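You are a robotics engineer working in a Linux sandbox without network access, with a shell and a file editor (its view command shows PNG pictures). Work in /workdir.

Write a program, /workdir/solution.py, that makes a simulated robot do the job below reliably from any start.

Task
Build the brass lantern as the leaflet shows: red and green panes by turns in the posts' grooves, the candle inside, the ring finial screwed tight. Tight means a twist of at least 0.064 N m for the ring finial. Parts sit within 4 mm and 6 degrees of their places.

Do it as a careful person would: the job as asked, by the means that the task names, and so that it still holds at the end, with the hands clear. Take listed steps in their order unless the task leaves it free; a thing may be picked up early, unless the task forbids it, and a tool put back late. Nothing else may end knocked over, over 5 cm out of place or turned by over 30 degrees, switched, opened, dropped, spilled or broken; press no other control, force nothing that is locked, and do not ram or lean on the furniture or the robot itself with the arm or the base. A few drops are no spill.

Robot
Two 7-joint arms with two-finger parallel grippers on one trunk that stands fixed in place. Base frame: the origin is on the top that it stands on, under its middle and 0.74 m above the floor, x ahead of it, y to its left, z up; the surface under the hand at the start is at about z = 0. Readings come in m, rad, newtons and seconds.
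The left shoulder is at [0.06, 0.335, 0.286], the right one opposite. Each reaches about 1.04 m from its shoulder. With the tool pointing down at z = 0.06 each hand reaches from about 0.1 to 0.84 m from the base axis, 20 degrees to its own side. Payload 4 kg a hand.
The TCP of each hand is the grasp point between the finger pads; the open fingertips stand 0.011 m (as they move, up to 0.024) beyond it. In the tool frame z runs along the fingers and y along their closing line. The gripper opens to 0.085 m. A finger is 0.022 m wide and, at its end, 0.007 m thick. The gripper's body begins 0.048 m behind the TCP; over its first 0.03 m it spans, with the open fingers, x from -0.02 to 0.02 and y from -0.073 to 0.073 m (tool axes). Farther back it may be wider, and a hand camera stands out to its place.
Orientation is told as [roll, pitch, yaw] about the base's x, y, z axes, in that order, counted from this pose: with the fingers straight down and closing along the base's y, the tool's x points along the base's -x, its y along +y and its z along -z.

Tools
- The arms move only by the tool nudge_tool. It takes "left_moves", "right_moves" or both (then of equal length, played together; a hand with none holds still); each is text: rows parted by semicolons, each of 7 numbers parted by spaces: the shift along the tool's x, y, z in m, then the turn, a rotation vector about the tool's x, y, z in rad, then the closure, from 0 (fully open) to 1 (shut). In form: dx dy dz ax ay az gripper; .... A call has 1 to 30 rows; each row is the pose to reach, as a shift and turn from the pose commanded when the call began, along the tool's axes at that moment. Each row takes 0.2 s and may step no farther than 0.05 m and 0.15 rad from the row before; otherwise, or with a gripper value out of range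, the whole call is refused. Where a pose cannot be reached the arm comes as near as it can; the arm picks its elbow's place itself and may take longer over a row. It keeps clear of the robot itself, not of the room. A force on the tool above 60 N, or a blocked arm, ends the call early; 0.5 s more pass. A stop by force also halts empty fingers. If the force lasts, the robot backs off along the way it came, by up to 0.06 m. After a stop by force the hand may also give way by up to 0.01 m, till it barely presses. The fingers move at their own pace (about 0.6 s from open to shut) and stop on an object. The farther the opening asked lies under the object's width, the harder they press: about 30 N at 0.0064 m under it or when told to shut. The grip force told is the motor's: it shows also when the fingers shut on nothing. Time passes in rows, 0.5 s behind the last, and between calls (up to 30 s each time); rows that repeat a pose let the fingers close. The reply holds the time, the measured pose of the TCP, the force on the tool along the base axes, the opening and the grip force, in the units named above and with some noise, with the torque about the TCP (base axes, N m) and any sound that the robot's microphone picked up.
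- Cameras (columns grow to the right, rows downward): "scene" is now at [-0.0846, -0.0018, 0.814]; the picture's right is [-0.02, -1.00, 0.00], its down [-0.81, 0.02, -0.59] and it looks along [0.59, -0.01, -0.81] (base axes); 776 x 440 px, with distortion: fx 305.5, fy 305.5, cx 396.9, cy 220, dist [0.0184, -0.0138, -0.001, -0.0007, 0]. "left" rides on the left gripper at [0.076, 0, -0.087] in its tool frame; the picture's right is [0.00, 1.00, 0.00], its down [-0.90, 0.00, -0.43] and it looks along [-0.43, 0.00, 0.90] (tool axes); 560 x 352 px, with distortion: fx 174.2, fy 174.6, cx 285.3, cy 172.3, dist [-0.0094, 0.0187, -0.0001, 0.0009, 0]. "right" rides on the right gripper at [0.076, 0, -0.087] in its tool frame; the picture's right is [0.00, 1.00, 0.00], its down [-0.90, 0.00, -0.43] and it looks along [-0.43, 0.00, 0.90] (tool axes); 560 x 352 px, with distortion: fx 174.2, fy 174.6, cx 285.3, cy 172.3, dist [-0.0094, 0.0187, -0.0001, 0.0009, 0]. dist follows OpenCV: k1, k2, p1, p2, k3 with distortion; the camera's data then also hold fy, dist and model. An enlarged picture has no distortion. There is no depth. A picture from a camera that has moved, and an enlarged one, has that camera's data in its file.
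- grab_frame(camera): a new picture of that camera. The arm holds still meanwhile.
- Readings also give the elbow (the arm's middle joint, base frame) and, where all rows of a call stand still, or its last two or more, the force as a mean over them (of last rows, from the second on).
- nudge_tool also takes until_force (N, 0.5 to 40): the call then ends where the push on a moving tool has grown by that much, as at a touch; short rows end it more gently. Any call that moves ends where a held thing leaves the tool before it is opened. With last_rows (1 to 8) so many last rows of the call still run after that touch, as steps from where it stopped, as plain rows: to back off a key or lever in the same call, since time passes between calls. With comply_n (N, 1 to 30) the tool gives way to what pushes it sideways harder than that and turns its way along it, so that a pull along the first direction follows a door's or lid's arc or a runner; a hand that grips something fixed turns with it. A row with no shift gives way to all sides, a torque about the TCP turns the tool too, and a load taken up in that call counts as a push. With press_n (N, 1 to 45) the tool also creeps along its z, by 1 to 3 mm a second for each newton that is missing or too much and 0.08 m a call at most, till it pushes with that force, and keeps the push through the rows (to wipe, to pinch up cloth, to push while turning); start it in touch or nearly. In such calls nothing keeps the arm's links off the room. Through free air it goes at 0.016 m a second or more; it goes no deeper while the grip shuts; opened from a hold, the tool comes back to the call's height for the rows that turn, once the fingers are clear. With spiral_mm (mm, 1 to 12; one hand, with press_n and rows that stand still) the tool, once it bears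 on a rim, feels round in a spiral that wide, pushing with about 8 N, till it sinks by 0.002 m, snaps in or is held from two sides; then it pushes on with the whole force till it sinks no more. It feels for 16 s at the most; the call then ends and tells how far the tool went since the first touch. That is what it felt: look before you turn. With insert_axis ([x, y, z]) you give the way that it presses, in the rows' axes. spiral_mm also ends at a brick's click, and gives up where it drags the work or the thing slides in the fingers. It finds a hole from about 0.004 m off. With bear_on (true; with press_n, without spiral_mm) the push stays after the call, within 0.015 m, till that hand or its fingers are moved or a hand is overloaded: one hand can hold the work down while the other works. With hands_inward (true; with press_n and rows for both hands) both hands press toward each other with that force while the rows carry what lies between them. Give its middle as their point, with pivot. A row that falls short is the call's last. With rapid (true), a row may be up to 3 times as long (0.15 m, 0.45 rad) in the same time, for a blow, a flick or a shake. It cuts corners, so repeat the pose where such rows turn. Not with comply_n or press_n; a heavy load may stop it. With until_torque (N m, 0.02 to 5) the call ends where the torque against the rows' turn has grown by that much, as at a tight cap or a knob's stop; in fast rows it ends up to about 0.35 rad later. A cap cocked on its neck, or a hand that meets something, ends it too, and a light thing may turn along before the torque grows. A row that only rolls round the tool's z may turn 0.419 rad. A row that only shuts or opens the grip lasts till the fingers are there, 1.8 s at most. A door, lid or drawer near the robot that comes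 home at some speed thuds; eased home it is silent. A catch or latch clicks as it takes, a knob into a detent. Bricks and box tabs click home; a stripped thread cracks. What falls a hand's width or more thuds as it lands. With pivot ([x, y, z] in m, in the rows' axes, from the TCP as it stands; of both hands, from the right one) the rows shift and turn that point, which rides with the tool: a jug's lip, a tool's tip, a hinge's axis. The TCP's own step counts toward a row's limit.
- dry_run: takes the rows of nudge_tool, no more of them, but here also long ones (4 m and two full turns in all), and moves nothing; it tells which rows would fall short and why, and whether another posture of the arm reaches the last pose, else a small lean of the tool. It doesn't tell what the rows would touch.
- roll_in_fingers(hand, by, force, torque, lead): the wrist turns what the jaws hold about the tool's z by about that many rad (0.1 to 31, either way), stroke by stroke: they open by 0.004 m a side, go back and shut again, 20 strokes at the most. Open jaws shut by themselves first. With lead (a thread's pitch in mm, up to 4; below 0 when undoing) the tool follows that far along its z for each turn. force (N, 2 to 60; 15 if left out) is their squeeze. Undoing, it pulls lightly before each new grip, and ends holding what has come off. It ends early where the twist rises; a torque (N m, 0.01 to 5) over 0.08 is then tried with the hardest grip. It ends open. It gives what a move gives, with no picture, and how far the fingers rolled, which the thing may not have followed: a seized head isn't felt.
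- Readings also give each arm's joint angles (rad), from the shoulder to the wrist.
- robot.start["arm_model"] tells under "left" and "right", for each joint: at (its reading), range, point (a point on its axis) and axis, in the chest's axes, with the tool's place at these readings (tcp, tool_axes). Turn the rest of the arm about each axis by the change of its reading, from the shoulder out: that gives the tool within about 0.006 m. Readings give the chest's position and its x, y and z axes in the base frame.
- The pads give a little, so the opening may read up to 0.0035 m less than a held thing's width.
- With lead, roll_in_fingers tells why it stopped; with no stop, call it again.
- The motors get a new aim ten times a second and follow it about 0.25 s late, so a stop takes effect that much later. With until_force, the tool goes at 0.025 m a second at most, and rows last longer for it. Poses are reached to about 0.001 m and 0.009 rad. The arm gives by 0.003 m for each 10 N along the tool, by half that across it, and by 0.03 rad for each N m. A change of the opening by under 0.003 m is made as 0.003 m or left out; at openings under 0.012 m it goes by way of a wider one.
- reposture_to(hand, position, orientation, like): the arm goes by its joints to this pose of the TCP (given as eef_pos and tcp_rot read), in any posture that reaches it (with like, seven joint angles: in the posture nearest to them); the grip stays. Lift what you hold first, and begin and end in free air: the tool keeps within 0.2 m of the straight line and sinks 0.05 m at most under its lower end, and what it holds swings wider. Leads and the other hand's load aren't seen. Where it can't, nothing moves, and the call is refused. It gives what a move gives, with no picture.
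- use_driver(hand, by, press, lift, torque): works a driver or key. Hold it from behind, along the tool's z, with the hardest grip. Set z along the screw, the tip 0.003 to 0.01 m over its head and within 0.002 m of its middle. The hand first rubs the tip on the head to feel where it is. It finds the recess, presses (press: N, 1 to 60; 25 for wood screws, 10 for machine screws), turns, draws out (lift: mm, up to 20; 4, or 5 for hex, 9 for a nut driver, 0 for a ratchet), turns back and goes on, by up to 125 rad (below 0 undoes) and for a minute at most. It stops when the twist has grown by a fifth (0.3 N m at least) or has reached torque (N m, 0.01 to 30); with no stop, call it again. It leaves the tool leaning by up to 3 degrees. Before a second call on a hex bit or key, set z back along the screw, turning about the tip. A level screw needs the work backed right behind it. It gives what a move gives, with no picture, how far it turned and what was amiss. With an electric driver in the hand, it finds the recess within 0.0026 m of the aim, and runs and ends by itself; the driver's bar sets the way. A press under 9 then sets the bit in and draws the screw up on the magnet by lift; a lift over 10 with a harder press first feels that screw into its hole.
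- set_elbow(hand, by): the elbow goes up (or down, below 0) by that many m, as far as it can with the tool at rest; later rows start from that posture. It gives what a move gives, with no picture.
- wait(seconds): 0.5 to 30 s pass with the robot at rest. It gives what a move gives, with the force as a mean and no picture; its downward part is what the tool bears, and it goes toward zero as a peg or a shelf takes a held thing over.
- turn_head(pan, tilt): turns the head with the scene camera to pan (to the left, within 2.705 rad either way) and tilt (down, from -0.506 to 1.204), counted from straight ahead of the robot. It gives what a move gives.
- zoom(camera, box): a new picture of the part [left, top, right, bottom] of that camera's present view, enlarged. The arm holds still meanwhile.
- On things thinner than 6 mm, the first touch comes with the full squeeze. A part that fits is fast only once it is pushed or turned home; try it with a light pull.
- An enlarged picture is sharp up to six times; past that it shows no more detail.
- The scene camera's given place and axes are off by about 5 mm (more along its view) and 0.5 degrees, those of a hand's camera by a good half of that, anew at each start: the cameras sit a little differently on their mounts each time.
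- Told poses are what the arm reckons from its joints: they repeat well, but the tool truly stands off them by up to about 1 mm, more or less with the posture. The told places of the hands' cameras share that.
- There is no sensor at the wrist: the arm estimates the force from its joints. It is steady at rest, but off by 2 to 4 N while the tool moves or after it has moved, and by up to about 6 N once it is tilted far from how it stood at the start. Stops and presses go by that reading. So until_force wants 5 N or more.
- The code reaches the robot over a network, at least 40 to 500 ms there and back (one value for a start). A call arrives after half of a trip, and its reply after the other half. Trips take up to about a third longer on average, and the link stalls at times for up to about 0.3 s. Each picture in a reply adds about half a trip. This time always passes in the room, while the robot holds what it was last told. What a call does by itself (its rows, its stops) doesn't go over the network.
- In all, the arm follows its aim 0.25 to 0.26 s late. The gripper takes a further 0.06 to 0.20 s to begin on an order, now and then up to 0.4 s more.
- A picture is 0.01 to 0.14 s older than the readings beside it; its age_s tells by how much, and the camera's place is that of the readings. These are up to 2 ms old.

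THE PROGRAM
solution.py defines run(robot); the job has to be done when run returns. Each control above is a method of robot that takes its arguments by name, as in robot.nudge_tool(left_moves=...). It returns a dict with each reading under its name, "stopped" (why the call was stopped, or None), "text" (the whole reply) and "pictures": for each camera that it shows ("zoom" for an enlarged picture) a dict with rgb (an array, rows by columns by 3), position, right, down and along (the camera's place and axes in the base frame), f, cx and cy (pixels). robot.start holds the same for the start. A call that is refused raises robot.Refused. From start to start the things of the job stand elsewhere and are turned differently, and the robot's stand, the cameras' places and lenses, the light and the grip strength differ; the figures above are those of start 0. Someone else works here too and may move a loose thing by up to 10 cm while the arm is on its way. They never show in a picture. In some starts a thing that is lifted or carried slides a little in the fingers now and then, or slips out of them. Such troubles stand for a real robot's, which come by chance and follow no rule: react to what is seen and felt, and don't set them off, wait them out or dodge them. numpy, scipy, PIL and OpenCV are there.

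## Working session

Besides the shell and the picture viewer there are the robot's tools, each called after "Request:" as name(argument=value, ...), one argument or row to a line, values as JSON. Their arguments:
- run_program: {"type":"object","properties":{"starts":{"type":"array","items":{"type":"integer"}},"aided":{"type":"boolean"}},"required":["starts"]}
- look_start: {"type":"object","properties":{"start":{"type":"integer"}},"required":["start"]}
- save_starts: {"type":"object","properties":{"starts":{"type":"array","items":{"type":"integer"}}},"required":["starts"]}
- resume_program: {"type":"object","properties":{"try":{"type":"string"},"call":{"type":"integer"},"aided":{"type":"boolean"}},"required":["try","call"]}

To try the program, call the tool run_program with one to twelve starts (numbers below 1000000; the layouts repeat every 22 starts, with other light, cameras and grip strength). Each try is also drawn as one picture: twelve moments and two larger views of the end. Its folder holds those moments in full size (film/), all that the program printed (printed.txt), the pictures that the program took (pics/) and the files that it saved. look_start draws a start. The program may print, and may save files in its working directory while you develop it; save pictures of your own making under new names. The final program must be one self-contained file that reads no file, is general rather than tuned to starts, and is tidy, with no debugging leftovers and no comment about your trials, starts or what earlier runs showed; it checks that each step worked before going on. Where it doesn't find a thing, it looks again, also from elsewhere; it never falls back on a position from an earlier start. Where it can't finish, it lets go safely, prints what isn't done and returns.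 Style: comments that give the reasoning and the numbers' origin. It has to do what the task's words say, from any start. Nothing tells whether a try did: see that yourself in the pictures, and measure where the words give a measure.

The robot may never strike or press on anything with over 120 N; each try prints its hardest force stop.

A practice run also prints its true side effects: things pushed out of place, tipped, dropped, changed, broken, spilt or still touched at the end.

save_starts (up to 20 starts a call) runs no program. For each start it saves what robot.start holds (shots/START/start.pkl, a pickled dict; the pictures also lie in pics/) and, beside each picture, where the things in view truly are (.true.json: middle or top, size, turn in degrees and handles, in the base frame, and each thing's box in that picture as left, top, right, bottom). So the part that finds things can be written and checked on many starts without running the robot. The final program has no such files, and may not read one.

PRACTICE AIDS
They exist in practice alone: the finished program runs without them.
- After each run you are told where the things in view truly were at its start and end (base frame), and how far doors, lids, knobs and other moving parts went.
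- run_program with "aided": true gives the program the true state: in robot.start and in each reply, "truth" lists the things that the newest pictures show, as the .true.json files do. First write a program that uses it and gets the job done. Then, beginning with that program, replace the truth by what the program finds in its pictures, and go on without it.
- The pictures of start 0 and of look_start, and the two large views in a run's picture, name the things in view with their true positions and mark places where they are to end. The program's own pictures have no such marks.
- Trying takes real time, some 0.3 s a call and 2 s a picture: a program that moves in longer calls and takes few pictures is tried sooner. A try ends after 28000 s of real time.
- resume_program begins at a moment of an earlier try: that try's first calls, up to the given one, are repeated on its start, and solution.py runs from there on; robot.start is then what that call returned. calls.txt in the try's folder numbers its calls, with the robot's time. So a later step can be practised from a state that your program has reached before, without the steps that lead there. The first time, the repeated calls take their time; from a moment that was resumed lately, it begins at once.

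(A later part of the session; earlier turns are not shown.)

```bash
cd /workdir; cat dev/src/a_head.py dev/src/d_hand.py; cat dev/src/t_go.py dev/src/z_dev.py
```

```text
"""Builds the brass lantern: cup, candle, six posts, six panes, crown, roof, ring finial.

Every part is found by matching an edge model of it in the hand cameras' pictures, and is fetched
by the hand that reaches both it and its seat best. Before a part goes in, one picture shows both
the part in the fingers and its seat, so that slips in the grip and the arm's own errors drop out.
It then goes in by feel, and another picture checks that it sits. After any trouble the hands let
go, the work is looked over, the part is looked for anew and the step is done again.

Lengths are in m, except in the parts' drawings, which are in mm. A pose is a 4 x 4 matrix.
"""
from collections import Counter
from contextlib import suppress
from functools import cache
from itertools import product

import cv2
import numpy as np
from numpy.linalg import inv, norm
from scipy.optimize import least_squares
from scipy.spatial import ConvexHull
from scipy.spatial.distance import cdist
from scipy.spatial.transform import Rotation

MM = 1e-3
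PI = np.pi
SIXTH = PI / 3
UP = np.array([0.0, 0.0, 1.0])


class Trouble(Exception):
    """A step did not work; the message says how."""


class OutOfReach(Trouble):
    """The arm stopped short of its aim."""

    def __init__(self, hand):
        super().__init__(f"the {hand.name} hand cannot reach its aim")
        self.hand = hand


class Mishap(Trouble):
    """Something fell, stuck or was bumped, so what is already built may have suffered."""


class Slip(Mishap):
    """A part fell out of the fingers over that place."""

    def __init__(self, part, place):
        super().__init__(f"the {part.name} slipped out of the fingers")
        self.part, self.place = part, place


# ---------------------------------------------------------------------------------- geometry

def pose(place=(0, 0, 0), rotation=(0, 0, 0)):
    T = np.eye(4)
    T[:3, :3] = cv2.Rodrigues(np.array(rotation, float))[0]
    T[:3, 3] = place
    return T


def turn(angle):
    return pose(rotation=(0, 0, angle))


def lift(height):
    return pose((0, 0, height))


def raised(T, other):
    """The pose lifted to the other's height, if it is lower than that."""
    return lift(max(other[2, 3] - T[2, 3], 0)) @ T


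def apply(T, points):
    return np.asarray(points, float) @ T[:3, :3].T + T[:3, 3]


def unit(v):
    return v / np.maximum(norm(v, axis=-1, keepdims=True), 1e-12)


def wrap(angle, period=2 * PI):
    return (angle + period / 2) % period - period / 2


def rotation_of(T):
    return Rotation.from_matrix(T[:3, :3]).as_rotvec()


def yaw_of(T):
    return np.arctan2(T[1, 0], T[0, 0])


def tilt_of(T):
    return np.arccos(np.clip(T[2, 2], -1, 1))


def swing(a, b):
    """The shortest rotation vector that takes direction a to direction b."""
    axis = np.cross(a, b)
    return unit(axis) * np.arctan2(norm(axis), np.dot(a, b))


def grid(reach, step, axes=((1, 0, 0), (0, 1, 0))):
    """Shifts on a grid along two axes, up to `reach` (one figure or one for each) either way."""
    a, b = (np.arange(-int(r / step), int(r / step) + 1) * step for r in np.broadcast_to(reach, 2))
    return np.array(list(product(a, b))) @ np.array(axes, float)


# ------------------------------------------------------------------------------------- hands

DOWN = np.diag([-1.0, 1.0, -1.0, 1.0])  # the tool's axes at roll, pitch and yaw 0
OPEN = 0.085
PITCH = 0.001  # of the finial's thread


def tool(place, yaw, lean=(0, 0, 0)):
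    """The tool pointing down, turned by `yaw`, then leant over by a level rotation vector."""
    return pose(place, lean) @ turn(yaw) @ DOWN


def split(T):
    lean = swing(UP, -T[:3, 2])
    return T[:3, 3], yaw_of(pose(rotation=-lean) @ T @ DOWN), lean


class Load:
    """What a hand holds: the part, its pose in the tool's frame, and where it can be put back."""

    def __init__(self, part, held, width, source):
        self.part, self.held, self.width, self.source = part, held, width, source
        self.makeshift = False  # whether it was taken as it had fallen, not by one of its usual grasps


class Hand:
    """One arm with its gripper and its camera."""

    def __init__(self, robot, name):
        self.robot, self.name = robot, name
        self.side = 1 if name == "left" else -1
        self.shoulder = np.array([0.06, 0.335 * self.side, 0.286])
        self.fix = np.eye(4)     # from the camera's told pose to its true one
        self.mount = np.eye(4)   # the camera's told pose on the tool
        self.offset = np.eye(4)  # from the tool's readings to the frame in which the camera's place is told
        self.pairs = []          # (the tool's reading, the camera's told pose) at each picture
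        self.opening = OPEN
        self.load = None
        self.skyline = 0.13      # the top of the tallest thing on its ways: at first the posts
        self.read(robot.start)
        self.lens = View(robot.grab_frame(camera=name)["pictures"][name])
        self.relate(self.lens)

    def read(self, reply):
        rotation = Rotation.from_euler("xyz", reply[self.name + "_tcp_rot"]).as_rotvec()
        self.reading = pose(reply[self.name + "_eef_pos"], rotation) @ DOWN
        self.T = self.offset @ self.reading
        self.width = reply[self.name + "_grip_width"]
        self.joints = reply[self.name + "_joint angles"]
        self.force = reply[self.name + "_ft_force"]
        return reply

    def relate(self, view):
        """Notes where the tool stands at a picture.

        The camera's told place differs from the tool's reading by its mount, which turns with the
        tool, and by a level offset of about 1.5 mm, which does not. Least squares over all pictures
        tell the two apart; a weak pull to zero keeps the offset there until the tool has turned.
        """
        self.pairs.append((self.reading, view.told))
        factors = [np.hstack([told[:3, :3], np.eye(3, 2)]) for _, told in self.pairs] + [0.1 * np.eye(2, 5, 3)]
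        gaps = [(told - reading)[:3, 3] for reading, told in self.pairs] + [np.zeros(2)]
        x = np.linalg.lstsq(np.vstack(factors), np.concatenate(gaps), rcond=None)[0]
        rotation = rotation_of(np.mean([inv(reading) @ told for reading, told in self.pairs], 0))
        self.mount, self.offset = pose(rotation=rotation) @ pose(x[:3]), pose((*x[3:], 0))
        view.tool = self.T = view.told @ inv(self.mount)

    def easiest_yaw(self, T):
        """The last joint is in the middle of its range where the camera faces nearly away from the shoulder."""
        return np.arctan2(*(T[:3, 3] - self.shoulder)[1::-1]) + 2.87 * self.side

    def winding(self, T):
        """How far the last joint is turned at that pose (it can go 3.05 rad either way), and the yaw unwrapped."""
        yaw, middle = split(T)[1], self.easiest_yaw(T)
        return wrap(yaw - middle), middle + wrap(yaw - middle)

    def rows(self, steps):
        """The steps as the robot takes them. Past half a turn, the rotation vectors go on growing."""
        rows, last = [], np.zeros(3)
        for D in steps:
            short = rotation_of(D)
            last = min((short, short - 2 * PI * unit(short)), key=lambda rotation: norm(rotation - last))
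            rows.append((*D[:3, 3], *last, 1 - self.opening / OPEN))
        return {self.name + "_moves": ";".join(" ".join(f"{value:.5f}" for value in row) for row in rows)}

    def send(self, steps, **options):
        reply = self.read(self.robot.nudge_tool(**self.rows(steps), **options))
        if self.load and self.width < self.load.width / 2:
            load, self.load = self.load, None
            raise Slip(load.part, apply(self.T @ load.held, load.part.shape.middle))
        if any("out of reach" in key for key in reply):
            raise OutOfReach(self)
        return reply

    def path(self, poses, pace, rest=0, turning=0.14):
        """Rows along straight lines through the poses, turning the way that the wrist can go."""
        rows, last = [], self.T
        for T in poses:
            a, b = (np.r_[split(P)[0], self.winding(P)[1], split(P)[2]] for P in (last, T))
            d = b - a
            n = int(max(norm(d[:3]) / pace, (abs(d[3]) + norm(d[4:])) / turning) + 0.999)
            rows += [tool(x[:3], x[3], x[4:]) for x in np.linspace(a, b, n + 1)[1:]] + [T] * rest
            last = T
        return rows

    def go(self, *poses, pace=0.045, rest=0):
        rows, start = self.path(poses, pace, rest) or [self.T], self.T
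        for k in range(0, len(rows), 30):
            stopped = self.send([inv(start) @ T for T in rows[k:k + 30]])["stopped"]
            if stopped:
                raise Mishap(f"the {self.name} hand was stopped: {stopped}")
            start = rows[k:k + 30][-1]

    def stretch(self, T):
        """From the shoulder to the wrist, which lies 0.31 m behind the TCP; the arm spans 0.735 m."""
        return apply(T, (0, 0, -0.31)) - self.shoulder

    def bend(self, T):
        """The angle between the tool and the forearm, with the elbow up; the wrist bends to 2.04 rad.

        The upper arm is 0.421 m long, the forearm 0.314 m.
        """
        arm = self.stretch(T)
        droop = np.arccos(np.clip((arm @ arm + 0.314 ** 2 - 0.421 ** 2) / (2 * 0.314 * norm(arm)), -1, 1))
        forearm = apply(pose(rotation=droop * unit(np.cross(UP, arm))), arm)
        return norm(swing(forearm, T[:3, 2]))

    def strain(self, T):
        """How awkward a pose is; it grows steeply near the end of the wrist's or the arm's range."""
        winding, length = abs(self.winding(T)[0]), norm(self.stretch(T))
        beyond = 5 * (winding - 2.55), 10 * (self.bend(T) - 1.8), 40 * (length - 0.71), 40 * (0.32 - length)
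        return 0.05 * winding + abs(length - 0.53) + np.maximum(beyond, 0).sum()

    def drawn_in(self, T):
        """The pose moved level toward the shoulder as far as need be to leave 2.5 cm of reach."""
        arm = self.stretch(T)
        excess = norm(arm[:2]) - np.sqrt(max(0.71 ** 2 - arm[2] ** 2, 0.1))
        return pose(-max(excess, 0) * unit(arm * (1, 1, 0))) @ T

    def climb(self, T, height):
        """The way up from a pose: clear of its place, then upright, then inward if the arm is too short."""
        place, yaw, lean = split(T)
        way = []
        if norm(lean) > 0.15:
            rise = np.clip(height - place[2], 0, 0.1) * UP
            way = [tool(place + 0.4 * rise, yaw, 0.8 * lean)]  # rising alone would bend the wrist further
            T = tool(place + rise, yaw)
            way.append(T)
        top = raised(T, lift(height))
        arm = self.stretch(T)
        room = np.sqrt(max(0.725 ** 2 - norm(arm[:2]) ** 2, 0)) - arm[2]
        return way + [lift(np.clip(room, 0, top[2, 3] - T[2, 3])) @ T, self.drawn_in(top)]

    def arch(self, start, end):
        """Up, across with the fingertips or their load 3 cm above everything, and down."""
        hang = apply(self.load.held, self.load.part.shape.corners)[:, 2].max() if self.load else 0
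        height = max(self.skyline + max(hang, 0.04) + 0.03, end[2, 3])
        return self.climb(start, height) + self.climb(end, height)[::-1] + [end]

    def travel(self, T, opening=None, wary=False):
        """Goes to the pose in an arch; if wary, the way down goes by feel, with 15 N since turns upset the reading."""
        self.opening = self.opening if opening is None else opening
        way = self.arch(self.T, T)
        top = len(way) - wary * len(self.climb(T, 0))
        self.go(*way[:top])
        if wary and self.feel(*way[top:], force=15, pace=0.012):
            raise Trouble(f"the {self.name} hand met something on its way down")

    def hop(self, T, near):
        """Goes to the pose by the short way if that is no farther than `near` across, else in an arch."""
        if norm((T - self.T)[:2, 3]) > near:
            self.travel(T)
        else:
            self.go(raised(self.T, T), T)

    def withdraw(self):
        """Draws the open fingers back from what they were at, by 4 cm or as far as the arm can."""
        if self.T[2, 3] < self.skyline + 0.08:
            with suppress(OutOfReach):
                self.go(self.T @ lift(-0.04))

    def unwind(self):
        """Rises and goes by its joints to an easy posture, in which the camera looks back over the table."""
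        with suppress(OutOfReach):
            self.go(*self.climb(self.T, 0.36))
        if self.T[2, 3] > self.skyline + 0.1:  # such a move may sink by 5 cm
            with suppress(self.robot.Refused):  # the posture that it has will often do
                self.read(self.robot.reposture_to(hand=self.name, position=[0.5, 0.38 * self.side, 0.36],
                                                  orientation=[0, 0, PI], like=[0, 0.4, 0, 1.3, 0, 1.4, 0]))

    def reaches(self, *poses):
        """Whether the arm could travel to the poses one after the other."""
        way = [T for a, b in zip((self.T,) + poses, poses) for T in self.arch(a, b)]
        reply = self.robot.dry_run(**self.rows([inv(self.T) @ T for T in self.path(way, 1, turning=1.2)]))
        return "every row is in reach" in reply["text"]

    def feel(self, *poses, force=7, pace=0.003):
        """Moves slowly through the poses; tells whether it touched something on the way.

        The force reading is off by up to 4 N in motion, hence the 7 N. The arm lags, so it rests
        for a row at each pose.
        """
        length = sum(norm((b - a)[:3, 3]) for a, b in zip((self.T,) + poses, poses))
        rows = self.path(poses, max(pace, length / (30 - 3 * len(poses))), rest=1)
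        return bool(self.send([inv(self.T) @ T for T in rows], until_force=force)["stopped"])

    def feel_round(self):
        """Presses lightly on a rim and circles until the load sinks in."""
        self.send([np.eye(4)] * 3, press_n=8, spiral_mm=3, insert_axis=(-self.T[2, :3]).tolist())

    def roll(self, turns):
        """Screws what is between the fingers, and ends open and unwound; tells whether the twist rose."""
        self.load = None
        reply = self.read(self.robot.roll_in_fingers(hand=self.name, by=2 * PI * turns, force=15, torque=0.1,
                                                     lead=np.sign(turns) * PITCH / MM))
        self.opening = max(self.width, 0.042)
        self.send([turn(angle) for angle in np.linspace(0, self.joints[6], 10)])
        return bool(reply["stopped"])

    def grip(self, opening):
        self.opening, self.load = opening, None
        self.send([np.eye(4)])

    def look(self, points, margin=0.01):
        """An enlarged picture that takes in the points; its .tool is where the tool then stands."""
        lens = self.lens
        seen = apply(inv(self.T @ self.mount @ self.fix), np.atleast_2d(points))
        pixels, border = lens.pixels(seen), lens.f * margin / max(seen[:, 2].min(), 0.05)
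        low, high = pixels.min(0) - border, pixels.max(0) + border
        half = lens.size * np.clip(((high - low) / lens.size).max(), 1 / 6, 0.98) / 2
        middle = np.clip((low + high) / 2, half, lens.size - half)
        box = [round(value) for value in (*(middle - half), *(middle + half))]
        view = View(self.robot.zoom(camera=self.name, box=box)["pictures"]["zoom"], self.fix)
        self.relate(view)
        view.blockers = [(draw_fingers(round(self.width / MM)), view.tool)]
        return view



def run(robot):
    j = restore(robot, S)
    j.slots = j.slots or [np.array(T) for n in ("red pane", "green pane") for T in S0["loose"][n]]
    try:
        while any(p.part.racked for p in j.undone()): j.persist(j.place_next)
    except Trouble as e: print("GAVE UP", e)
    print(j.report())


# ---- dev hooks
import pickle, time, traceback
np.set_printoptions(precision=4, suppress=True, linewidth=200)
LOG = open("log.txt", "w"); SHOTS = []; CALLS = [0, 0.0]; JOB = []
def note(*a): print("[%d %.0f]" % tuple(CALLS), *a, file=LOG, flush=True)
def show(T): return "%s y%.1f t%.1f" % ((T[:3, 3] * 1000).round(1), np.degrees(yaw_of(T)), np.degrees(tilt_of(T)))
def mark(views, shape, T):
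    for v in views: v.marks.append((shape.name, T, v.pixels(v.edges(shape, inv(v.T) @ T)[1])))
ALL = [BASE_PART, CUP_PART, CANDLE_PART, POST_PART, *PANE_PARTS, CROWN_PART, ROOF_PART, FINIAL_PART]; STATES = {}
def dump(j, what):
    L = lambda T: np.round(T, 6).tolist()
    STATES[CALLS[0]] = dict(busy=j.busy.name, base={h.name: L(T) for h, T in j.base.items()}, hands={h.name: (L(h.fix), h.opening, h.skyline) for h in j.hands},
        pieces=[(L(p.seat), L(p.T), p.done) for p in j.pieces], loose={p.name: L([T for _, T in Ts]) for p, Ts in j.loose.items()}, holders=L(j.holders), slots=L(j.slots),
        home={p.name: L(T) for p, T in j.home.items()}, lost={p.name: L(y) for p, y in j.lost_at.items()})
    note("STATE", getattr(what, "name", what)); pickle.dump(STATES, open("states.pkl", "wb"))
def restore(robot, s):
    j = Job(robot); A = np.array; P = {p.name: p for p in ALL}; j.busy = getattr(j, s["busy"])
    j.base = {getattr(j, n): A(T) for n, T in s["base"].items()}; j.holders = list(A(s["holders"])); j.slots = list(A(s.get("slots", [])))
    for n, (fix, o, l) in s["hands"].items(): h = getattr(j, n); h.fix, h.opening, h.skyline = A(fix), o, l
    for h in j.hands:
        r, t = h.pairs[0]; c = (t - r)[:3, 3] - t[:3, :3] @ (0.0001, -0.0311, -0.1121); c[2] = 0
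        h.pairs.append((turn(PI) @ r, pose(c) @ turn(PI) @ pose(-c) @ t)); h.relate(h.lens)
    old = list(j.pieces)
    for k, (seat, T, done) in enumerate(s["pieces"]):
        p = j.pieces[k] = min(old, key=lambda p: norm(p.seat - A(seat))); p.T, p.done = A(T), done
    j.loose = {P[n]: [(0.7, T) for T in A(Ts)] for n, Ts in s["loose"].items()}
    j.home = {P[n]: A(T) for n, T in s["home"].items()}; j.lost_at = {P[n]: A(y) if np.ndim(y) else A([0.5, y, 0]) for n, y in s["lost"].items()}
    return j
_look = Hand.look
def look(self, *a, **k):
    v = _look(self, *a, **k); v.marks = []
    SHOTS.append(dict(rgb=v.rgb, f=v.f, cx=v.centre[0], cy=v.centre[1], position=v.told[:3, 3], right=v.told[:3, 0], down=v.told[:3, 1],
                      along=v.told[:3, 2], fix=self.fix, tool=v.tool, width=self.width, hand=self.name, marks=v.marks, call=CALLS[0]))
    return v
Hand.look = look
class Spy:
    def __init__(s, robot): s.robot = robot; s.start = robot.start; s.Refused = robot.Refused
    def __getattr__(s, name):
        def call(**k):
            r = getattr(s.robot, name)(**k); CALLS[0] += 1; CALLS[1] = r.get("clock", CALLS[1])
            h = "left" if "left_moves" in k or k.get("hand") == "left" else "right"
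            odd = [x for x in r if x.split("_")[0] not in ("left", "right") and "joints allow" not in x and "stopped" not in x and x not in ("stopped", "text", "clock", "pictures", "truth", "chest position", "chest axes", "head pan, tilt")]
            if name not in ("zoom", "grab_frame", "dry_run"):
                note("   .", name[:5], h[0], np.array(r[h + "_eef_pos"]), "F", r[h + "_ft_force"], "M", r[h + "_ft_torque"], "w", r[h + "_grip_width"], "q7", r[h + "_joint angles"][6],
                     (r["stopped"] or "")[:90], {x: r[x] for x in odd} or "")
            if name in ("roll_in_fingers", "dry_run") or "spiral_mm" in k or "press_n" in k: note("   T", [l for l in r["text"].split("\n") if l.split("_")[0] not in ("left", "right") and not l.startswith(("chest", "head", "clock"))])
            return r
        return call
_run = run
def run(robot):
    t = time.time()
    try: _run(Spy(robot))
    except Exception: note(traceback.format_exc()); print(traceback.format_exc()[-90:])
    pickle.dump(SHOTS, open("shots.pkl", "wb")); note("end real", round(time.time() - t), "cpu", round(time.process_time()))
```

```bash
cd /workdir; sed -n 1,430p dev/src/e_job.py
```

```text
# ------------------------------------------------------------------------------------- parts

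def spun(poses, period, step):
    return [turn(angle) @ T for T in poses for angle in np.arange(0, period - 1e-6, step)]


def turned(T, pivot, rotations):
    """The pose turned about a point by each of the rotation vectors."""
    return [pose(pivot, rotation) @ pose(-pivot) @ T for rotation in rotations]


def spun_on_axis(poses, step):
    return [T @ turn(angle) for T in poses for angle in np.arange(0, 2 * PI, step)]


def apart(shape, A, B):
    return norm(apply(A, shape.middle) - apply(B, shape.middle))


def gape(width):
    """How far the fingers open for a fallen part. For a pane's 50 mm that is less than the ribs' length of 60."""
    return min(width + (0.008 if width > 0.03 else 0.015), OPEN)


def lying(radius, middle):
    """On its side, with its top toward +x and its own x upward."""
    return pose((0, 0, radius), (0, PI / 2, 0)) @ lift(-middle) @ turn(PI)


def lies(T):
    return tilt_of(T) > 1


def face_up(T):
    """The pose rolled about its axis to have its x upward, like `lying`."""
    return T @ turn(np.arctan2(T[2, 1], T[2, 0]))


def askew(T):
    """In its rack a post leans by 4 degrees at most, a pane by 6."""
    return tilt_of(T) > np.radians(10)


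def prop_of(T):
    """What a pane leans on may be hidden under it: it is a pane in its slot, 108 mm high and pushed over."""
    toward = unit(T[:3, 2] * (1, 1, 0))
    touch = apply(T, min(0.1, (0.106 - T[2, 3]) / T[2, 2]) * UP) + 0.003 * toward
    return pose(touch, 0.1 * np.cross(UP, toward)) @ turn(yaw_of(T)) @ lift(0.008 - touch[2])


def toppled(shape, tilts, rolls, heights):
    """The shape rolled about its axis and tilted (degrees), over the origin, with its lowest corner at the heights."""
    poses = [pose(rotation=(0, tilt, 0)) @ turn(roll) for tilt, roll in np.radians(list(product(tilts, rolls)))]
    return [pose((*-apply(T, shape.middle)[:2], height - apply(T, shape.corners)[:, 2].min())) @ T
            for T, height in product(poses, heights)]


def ends(part, T):
    """The pose, and the pose end for end."""
    return [T, T @ pose(part.shape.top, (PI, 0, 0))]


def from_above(height, count, x=0.0, first=0.0):
    return [tool((x, 0, height), first + k * 2 * PI / count) for k in range(count)]


class Part:
    """A kind of part: how to spot it and how to take it.

    `rests` pairs the shapes to search for with the poses in which it comes, `falls` with those in
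    which it may lie after a fall. A fit on it scores at least `least`, which is three quarters of
    its usual score. The fingers, open by `opening`, take it from above at one of the `grasps`,
    where it is `width` wide. It enters its seat by `depth`. A short one that lies on its side is
    taken at its `waist`, so far from its foot.
    """

    def __init__(self, shape, rests, falls=(), least=0, grasps=(), width=0, opening=OPEN, depth=0, waist=0):
        self.shape, self.name, self.rests, self.falls = shape, shape.name, list(rests), list(falls)
        self.least, self.grasps, self.width, self.opening = least, grasps, width, opening
        self.depth, self.waist = depth, waist
        self.racked = shape.top[2] > 0.09  # posts and panes cannot stand by themselves

    def side_grasp(self, angle, roll=0.0, lower=0.0):
        """For the part as `lying` has it: the tool at that angle to its axis, the camera toward its top.

        It may be rolled about the axis and lie lower than the waist. The fingertips' lowest corner
        stays 1.5 mm above what a round part lies on.
        """
        droop = 0.011 * abs(np.cos(angle)) + (self.width / 2 + 0.0125) * abs(np.sin(roll))
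        beyond = (self.width / 2 - 0.0015 - droop) / np.sin(angle)
        return turn(roll) @ tool((self.waist - lower) * UP, 0, (0, angle, 0)) @ lift(beyond - finger_reach(self.width))

    def side_grasps(self):
        """All of them, as (extra price, grasp); the less usual ones are for getting it out of a corner."""
        leans = (0, PI / 2, 0), (0.4, SLANT, 0), (0.4, PI - SLANT, 0), (1.5, PI / 2, 0.3), (1.5, PI / 2, -0.3)
        return [(extra + 20 * lower, self.side_grasp(angle, roll, lower) @ turn(spin)) for (extra, angle, roll), lower, spin
                in product(leans, np.arange(0, self.waist - 0.01, 0.014), (0, PI))]


# Loose parts lie on the table or on a tray 8 mm high, or lean on a tray's edge; so the search is 4 mm up.
HALFWAY = lift(0.004)
BASE_PART = Part(BASE, [(BASE, spun([lift(0)], SIXTH, PI / 45))])
CUP_PART = Part(CUP, [(CUP, [HALFWAY] + spun([pose((0, 0, 0.006), (0.35, 0, 0))], 2 * PI, PI / 4))],
                [(CUP, spun([HALFWAY @ lying(0.015, 0.014)], 2 * PI, PI / 9))], 0.54,
                from_above(0.036, 24), width=0.030, opening=0.052, depth=0.008, waist=0.017)
CANDLE_PART = Part(CANDLE, [(draw_top("candle", "wax", ring(10.5, 61.5), 0), [HALFWAY]),
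                            (CANDLE, spun([HALFWAY @ lying(0.0105, 0.03)], PI, PI / 18))], [], 0.6,
                   from_above(0.064, 24), width=0.021, opening=0.042, depth=0.0223, waist=0.04)
# A fallen post or pane may lean on its fellows, or lie across the holders and ribs, which are 14 mm high.
TILTS, HEIGHTS = (14, 23, 32, 43, 55, 67, 79, 90), (0.005, 0.017)
POST_FALLS = spun(toppled(ROD, TILTS, [0], HEIGHTS), 2 * PI, PI / 24)
POST_PART = Part(POST, [(POST, spun([lift(0.009)], 2 * PI, PI / 9))], [(ROD, POST_FALLS)], 0.45,
                 from_above(0.117, 2, -0.0016, PI / 2), width=0.0156, opening=0.034, depth=0.013)
# Rolled by 90 degrees a pane rests on its lower edge, otherwise on a corner or, lying, on a long edge.
PANE_FALLS = [T for tilts, rolls, heights in (((6,) + TILTS, [90], HEIGHTS), (TILTS[-3:], (68, 112), HEIGHTS),
                                              ([90], (0, 22, 45), HEIGHTS), (TILTS[1:5], (0, 30, 60, 120, 150), [0.01]))
              for T in toppled(PANES["red"], tilts, rolls, heights)]
PANE_PARTS = [Part(shape, [(draw_pane(colour, False), spun([lift(0.008)], PI, PI / 24))],
                   [(draw_pane(colour, False), spun(PANE_FALLS, 2 * PI, PI / 24))], 0.6,
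                   from_above(0.105, 2), width=0.0032, opening=0.020, depth=0.104)
              for colour, shape in PANES.items()]
# A falling crown that clips something may come to lean on it, either way up.
CROWN_FALLS = (spun(toppled(CROWN, (15, 30, 150, 165), (0, 20, 40), [0.004]), 2 * PI, PI / 12)
               + spun(toppled(CROWN, [180], [0], [0.004]), SIXTH, PI / 45))
CROWN_PART = Part(CROWN, [(CROWN, spun([HALFWAY], SIXTH, PI / 45))], [(CROWN, CROWN_FALLS)], 0.45,
                  from_above(0.029, 6), width=0.080, depth=0.010)
ROOF_PART = Part(ROOF, [(ROOF, spun([HALFWAY], SIXTH, PI / 30))], [], 0.4,
                 from_above(0.083, 6), width=0.0225, opening=0.042, depth=0.0133)
FINIAL_PART = Part(FINIAL, [(draw_finial(True), spun([HALFWAY], PI, PI / 8) + spun(
    [HALFWAY @ lying(0.0139, 0.02) @ turn(roll) for roll in (0, -1, 1)], 2 * PI, PI / 9))], [], 0.45,
                   from_above(0.035, 24), width=0.0278, opening=0.050, depth=0.012, waist=0.02)

GOOD = 0.38  # a fit on the right thing scores 0.45 to 0.9, one on chance edges about 0.3
CLEAR = 0.54  # in a survey, folds of cloth and the leaflet's drawings score up to about this
BY_CHANCE = 0.06  # a freer fit always gains a little; to count, it must gain more than this
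HOVER = 0.015  # a held part waits so far over its seat, in case it has slid down in the fingers
TWIST = 0.15  # N m: the 0.064 asked for, and room for the 0.05 by which the wrist's reading strays
SLANT = np.radians(65)  # a lying part is stood up with the tool 25 degrees off upright, then 25 off level

# The leaflet faces the parts. Its foot is 0.33 m ahead at most, and it leans toward the robot by 30 degrees.
EASEL = grid((0.25, 0.11), 0.012, ((0, 1, 0), (-0.5, 0, 0.866))) + (0.275, 0, 0.095)

# How far a thing may be from where it is thought to be: three shifts, then three turns.
FIXED = (1e-5,) * 6
ON_TABLE = (0.005, 0.005, 0.0002, 0.002, 0.002, 0.03)
IN_RACK = (0.01, 0.01, 0.0005, 0.01, 0.01, 0.2)
LOOSE = (0.01, 0.01, 0.005, 0.2, 0.2, 0.2)
IN_SEAT = (0.002, 0.002, 0.001, 0.02, 0.02, 0.05)
HELD_FAST = (0.0005, 0.0008, 0.0005, 0.005, 0.005, 0.01)
HELD_SLID = (0.004, 0.001, 0.004, 0.01, 0.04, 0.02)
HELD_ANYHOW = (0.004, 0.002, 0.004, 0.02, 0.1, 0.2)
HELD_TOUCHED = (0.005, 0.001, 0.0005, 0.005, 0.008, 0.01)


class Piece:
    """A place in the lantern: the part for it, its seat on the base, and the pieces that form the seat."""

    def __init__(self, part, seat, bearers=()):
        self.part, self.shape, self.seat, self.bearers = part, part.shape, seat, bearers
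        self.T = seat  # where it was last seen, on the base
        self.done = False


def leaflet():
    """The pieces in the leaflet's order. The sockets lie 62 mm from the base's middle."""
    cup = Piece(CUP_PART, lift(0.012))
    candle = Piece(CANDLE_PART, lift(0.018), [cup])
    posts = [Piece(POST_PART, turn(k * SIXTH) @ pose((0.062, 0, 0.013))) for k in range(6)]
    between = pose((0.062 * np.cos(PI / 6), 0, 0.026)) @ turn(PI / 2)
    panes = [Piece(PANE_PARTS[k % 2], turn((k + 0.5) * SIXTH) @ between, [posts[k], posts[(k + 1) % 6]])
             for k in range(6)]
    crown = Piece(CROWN_PART, lift(0.120), posts)
    roof = Piece(ROOF_PART, lift(0.134), [crown])
    return [cup, candle, *posts, *panes, crown, roof, Piece(FINIAL_PART, lift(0.208), [roof])]


# --------------------------------------------------------------------------------------- job

class Job:
    def __init__(self, robot):
        self.robot = robot
        self.hands = self.left, self.right = Hand(robot, "left"), Hand(robot, "right")
        self.busy = self.left
        self.pieces = leaflet()
        self.base = {}      # its pose by hand, since the two arms' reckonings differ by 2 to 3 mm
        self.loose = {piece.part: [] for piece in self.pieces}  # by part: (score, pose) as last seen
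        self.lost_at = {}   # by part: the place near which to look for it first
        self.tried = []     # the tool's poses at all grasps begun so far
        self.attempt = 0    # how often the present step has failed
        self.rejected = []  # (part, place) of finds that a closer look did not bear out
        self.holders = []   # where the posts stood
        self.slots = []     # where the panes stood
        self.home = {}      # by part: where the last one was taken from
        self.trouble = None  # what is still to be recovered from
        self.shaken = False  # whether what is built has to be looked over
        self.astray = None   # the piece that was being fetched and has not been seen in its seat
        self.tight = self.straight = False

    # ---- the hands

    def use(self, hand):
        """One hand works at a time; the other waits at its side of the table."""
        if hand is not self.busy:
            self.park(self.busy)
        self.busy = hand
        return hand

    @staticmethod
    def park(hand):
        hand.travel(tool((0.45, 0.45 * hand.side, 0.33), PI), OPEN)

    def lantern(self, hand, without=None):
        """What is built so far as (shape, pose) in that hand's reckoning, the base first."""
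        base = self.base[hand]
        return [(BASE, base)] + [(piece.shape, base @ piece.T) for piece in self.pieces
                                 if piece.done and piece is not without]

    def things(self, hand):
        return self.lantern(hand) + [(part.shape, T) for part, finds in self.loose.items() for _, T in finds]

    def obstacles(self, hand):
        things = self.things(hand) + [(HOLDER, T) for T in self.holders]
        return np.vstack([apply(T, np.vstack([shape.points[::3], shape.corners])) for shape, T in things] + [EASEL])

    @staticmethod
    def room(T, opening, obstacles):
        """How near the tool comes to anything; its body gets 8 mm of margin."""
        own = apply(inv(T), obstacles)
        return min(WRIST.clearance(own) - 0.008, draw_fingers(round(opening / MM)).clearance(own))

    def close_in(self, hand, aim, opening):
        """Travels to 3 cm short of a grasp on a fallen part, warily if there may be no room for it."""
        hand.travel(aim @ lift(-0.03), opening, wary=self.room(aim, opening, self.obstacles(hand)) < 0.004)

    def cost(self, hand, T, opening, obstacles):
        """The strain of a pose, and more for coming near other things or for having been tried before.

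        Each mm under 12 mm of room counts 0.1, each under 2 mm counts 1.
        """
        room = self.room(T, opening, obstacles)
        tries = sum(norm((T - U)[:3, 3]) < 0.012 and norm((T - U)[:3, :3]) < 0.25 for U in self.tried)
        return hand.strain(T) + 100 * max(0.012 - room, 0) + 900 * max(0.002 - room, 0) + 0.4 * tries ** 2

    # ---- finding

    def survey(self, x, y):
        """Two pictures of the table round that place from 13 cm apart; gives them and the places in them."""
        hand = self.busy
        corners = [(x + dx, y + dy, 0.02) for dx in (-0.215, 0.2) for dy in (-0.22, 0.22)]
        views = []
        for dx, dy in sorted(((0.02, -0.06), (-0.03, 0.06)), key=lambda d: abs(y + d[1] - hand.T[1, 3])):
            hand.travel(hand.drawn_in(tool((x + dx, y + dy, 0.33), PI)))
            views.append(hand.look(corners, 0))
        return views, grid((0.2, 0.24), 0.003) + (x, y, 0)

    def look_round(self, place, height, points):
        """Pictures of the points from three sides, so that a thing is seen edge on in one of them at most."""
        hand, views = self.busy, []
        overs = [hand.drawn_in(tool(place * (1, 1, 0) + height * UP, yaw * hand.side) @ pose((0.02, 0, 0)))
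                 for yaw in (PI / 6, 5 * PI / 6, 9 * PI / 6)]
        for over in overs[::-1 if hand.winding(hand.T)[0] * hand.side > 0 else 1]:
            hand.travel(over, OPEN)
            views.append(hand.look(points, 0))
        return views

    def doubt(self, part, T):
        """A place counts less for each time that a closer look found nothing there, and where the leaflet stands."""
        middle = apply(T, part.shape.middle)
        misses = sum(other is part and norm(middle - place) < 0.015 for other, place in self.rejected)
        return 0.1 * misses ** 2 + 0.12 * (middle[0] < 0.33 and abs(middle[1]) < 0.3)

    def spot(self, views, shifts, part, rests, count):
        """The likeliest poses of a part in a survey's pictures as (score, pose), `count` of them at most."""
        finds = [(score - self.doubt(part, T), T) for shape, poses in rests
                 for score, T in search(views, shape, poses, shifts, 0.003, 12 * count, coloured=0.5)]
        kept = []
        for score, T in sorted(finds, key=lambda f: -f[0]):
            if score > 0.42 and all(apart(part.shape, T, U) > 0.027 for _, U in kept):
                kept.append((score, T))
        note("survey", part.name, [(round(float(s), 2), show(T)) for s, T in kept[:count + 1]])
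        return kept[:count]

    def wanted(self, part):
        """How many of that kind are neither built in nor known to lie somewhere."""
        return sum(piece.part is part for piece in self.undone()) - len(self.loose[part])

    def find_parts(self, x, y, parts, fallen=False):
        """Surveys round that place and notes where the parts are; what is known is left out of the search."""
        hand = self.use(self.left if y > 0 else self.right)
        views, shifts = self.survey(x, y)
        for part in parts:
            self.loose[part] = []
            for view, (shape, T) in product(views, self.things(hand)):
                view.ignore(shape, T)
            self.loose[part] = self.spot(views, shifts, part, part.rests + part.falls * fallen, self.wanted(part))
            self.lost_at[part] = np.array([x, y, 0])
            for _, T in self.loose[part]: mark(views, part.shape, T)

    def sort_out(self, x, y, parts):
        """Finds the posts, or the panes, within 17 cm of that place, whether they stand, lean or lie.

        The clearest is taken first and uses up its edges, so that none is made up of two others' edges.
        Most will stand as they stood, so those poses are tried too, and standing counts a little extra.
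        """
        hand, place = self.use(self.left if y > 0 else self.right), np.array([x, y, 0])
        views = self.look_round(place, 0.28, place + ring(0.17, 0.03))
        known = [(part, (part.falls if askew(T) else part.rests)[0][0], U)
                 for part in parts for _, T in self.loose[part] if norm(T[:3, 3] - place) < 0.17
                 for U in turned(T, T[:3, 3], grid((0.11, 0), 0.05, T[:3, :2].T))]
        for part in parts:
            self.loose[part] = [(score, T) for score, T in self.loose[part] if norm(T[:3, 3] - place) >= 0.17]
        for view, part in product(views, parts):
            view.count_glare(part.shape.colour)
        for view, (shape, T) in product(views, self.things(hand)):
            view.ignore(shape, T)

        def finds(kinds, coloured):
            return [(part, shape, T) for part, [(shape, poses)] in kinds if self.wanted(part)
                    for _, T in search(views, shape, poses, grid(0.17, 0.003) + place, 0.003, 80, coloured)]

        def score(find, grain=0.002):
            part, shape, T = find
            twin = any(apart(shape, T, U) < 0.008 for _, U in self.loose[part])
            return agreement(views, shape, T, grain) - self.doubt(part, T) - twin + BY_CHANCE * (not askew(T))

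        falls = known + finds([(part, part.falls) for part in parts], 0.45)
        # A standing pane is seen at a glancing angle, and then shows little of its colour.
        while pool := finds([(part, part.rests) for part in parts], 0.2) + [f for f in falls if self.wanted(f[0])]:
            part, shape, T = best = max(((part, shape, refine(views, shape, T, LOOSE, (2, 1.4, 1, 0.7))[1])
                                         for part, shape, T in sorted(pool, key=lambda f: -score(f, 0.003))[:8]),
                                        key=score)
            note("sorted", part.name, round(score(best), 2), "mid", (apply(T, shape.middle) * 1000).round(1), T[:3, 2].round(2))
            if score(best) < 0.5:  # true ones score 0.55 to 0.9, and what is left of their edges up to 0.45
                return
            mark(views, shape, T)
            self.loose[part].append((max(score(best), CLEAR), T))
            for view in views:
                view.explain(shape, T)

    def look_for(self, part):
        """Looks where the part was lost, then to either side of that, then nearer to the robot."""
        x, y = np.clip(self.lost_at[part][:2], (0.47, -0.35), (0.56, 0.35))
        side = np.sign(y)
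        for x, y in ((x, y), (0.53, y - 0.2 * side), (0.55, y + 0.15 * side), (0.38, 0.38 * side), (0.36, 0.1 * side),
                     (0.53, y - 0.5 * side), (0.38, -0.38 * side)):
            if part.racked:
                self.sort_out(x, y, PANE_PARTS if part in PANE_PARTS else [part])
            else:
                self.find_parts(x, y, [part], fallen=True)
            if self.loose[part]:
                return
        raise Trouble(f"no {part.name} is to be seen")

    def find_base(self):
        """The base's rough pose, turned as it was before if it has been seen before."""
        for y in (0.0, 0.15 * self.busy.side, -0.1 * self.busy.side):
            views, shifts = self.survey(0.55, y)
            for _, T in self.spot(views, shifts, BASE_PART, BASE_PART.rests, 1):
                return alike(BASE, T, next(iter(self.base.values()), T))
        raise Trouble("the base is not to be seen")

    @staticmethod
    def see_base(hand, rough):
        """A close picture of the base; gives it and the base's pose as that picture has it.

        The base may be 15 mm and 2 degrees off, and the camera 15 mm along its view, which is
        three times the error that is to be expected of it.
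        """
        view = hand.look(apply(rough, BASE.corners), 0.015)
        poses = [pose(nearer * view.T[:3, 2]) @ rough @ turn(angle)
                 for nearer, angle in product(np.linspace(-0.015, 0.015, 11), np.linspace(-0.04, 0.04, 5))]
        score, T = locate([view], BASE, rough, poses, grid(0.015, 0.0015), (0.015, 0.015, 0.015, 0.01, 0.01, 0.05))
        note("cal", round(score, 2), show(T))
        if score < GOOD:
            raise Trouble("the base is not where it was seen")
        return view, T

    def follow_base(self):
        """Finds the base anew after it has been moved."""
        hand, rough = self.busy, self.find_base()
        hand.travel(hand.drawn_in(tool(rough[:3, 3] + (-0.04, 0, 0.2), PI)))
        view, T = self.see_base(hand, rough)
        _, T = refine([view], BASE, rough, (0.02, 0.02) + ON_TABLE[2:], start=T)
        self.move_base(hand, T)

    def move_base(self, hand, T):
        """Notes the base's pose. A change of up to 2 mm is that arm's own error; a greater one is a true move."""
        moved = T @ inv(self.base[hand])
        if norm((T - self.base[hand])[:3, 3]) > 0.002:
            self.base = {hand: moved @ base for hand, base in self.base.items()}
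            for piece in self.pieces:  # one that was seen since then has the move in its own pose
                piece.T[:2, 3] = piece.seat[:2, 3]
        self.base[hand] = T

    def calibrate(self, hand, rough):
        """Finds how the hand's camera truly sits, and the base, from pictures all round the base."""
        views, seen = [], []
        for shift, yaw in (((0, 0.1 * hand.side, 0.2), PI), ((0, -0.1 * hand.side, 0.2), PI), ((0, 0, 0.09), 1.4 * PI),
                           ((0, 0, 0.09), PI), ((0, 0, 0.09), 0.6 * PI), ((0.03, 0, 0.15), 0.12 * PI)):
            (hand.go if views else hand.travel)(hand.drawn_in(tool(rough[:3, 3] + shift, yaw * hand.side)))
            view, T = self.see_base(hand, rough)
            views.append(view)
            seen.append(inv(view.T) @ T)
        # The unknowns are the base's pose and the camera's, which sits about 3 mm (more along its view)
        # and 0.3 degrees off its told place; the bounds are twice that.
        sigma = np.array([0.01, 0.01, 0.00002, 0.002, 0.002, 0.05, 0.006, 0.006, 0.01, 0.01, 0.01, 0.01])
        marks = hexagon(0.055, 0.02)

        def model(x, view):
            return inv(view.told @ pose(x[6:9], x[9:])) @ rough @ pose(x[:3], x[3:6])

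        def misses(z):
            return np.concatenate([2 * (view.pixels(apply(model(z * sigma, view), marks))
                                        - view.pixels(apply(T, marks))).ravel() for view, T in zip(views, seen)] + [z])

        x = least_squares(misses, np.zeros(12), loss="soft_l1").x * sigma
        x, score = fit(views, BASE, model, sigma, (0.4, 0.3, 0.3), x)
        note("calibrated", hand.name, round(score, 2), (x * 1000).round(1), show(rough @ pose(x[:3], x[3:6])))
        if score < GOOD:
            raise Trouble("the pictures of the base do not agree")
        hand.fix, self.base[hand] = pose(x[6:9], x[9:]), rough @ pose(x[:3], x[3:6])

    @staticmethod
    def settle(views, part, T, reach=0.006):
        """The best fit near a pose, as (score, pose); a lying part is also tried end for end."""
        shape, middle = part.shape, apply(T, part.shape.middle)
        turns = np.outer(np.linspace(-0.2, 0.2, 9), UP)
        if lies(T):
            poses = turned(T, middle, np.vstack([turns, turns + PI * UP]))
```

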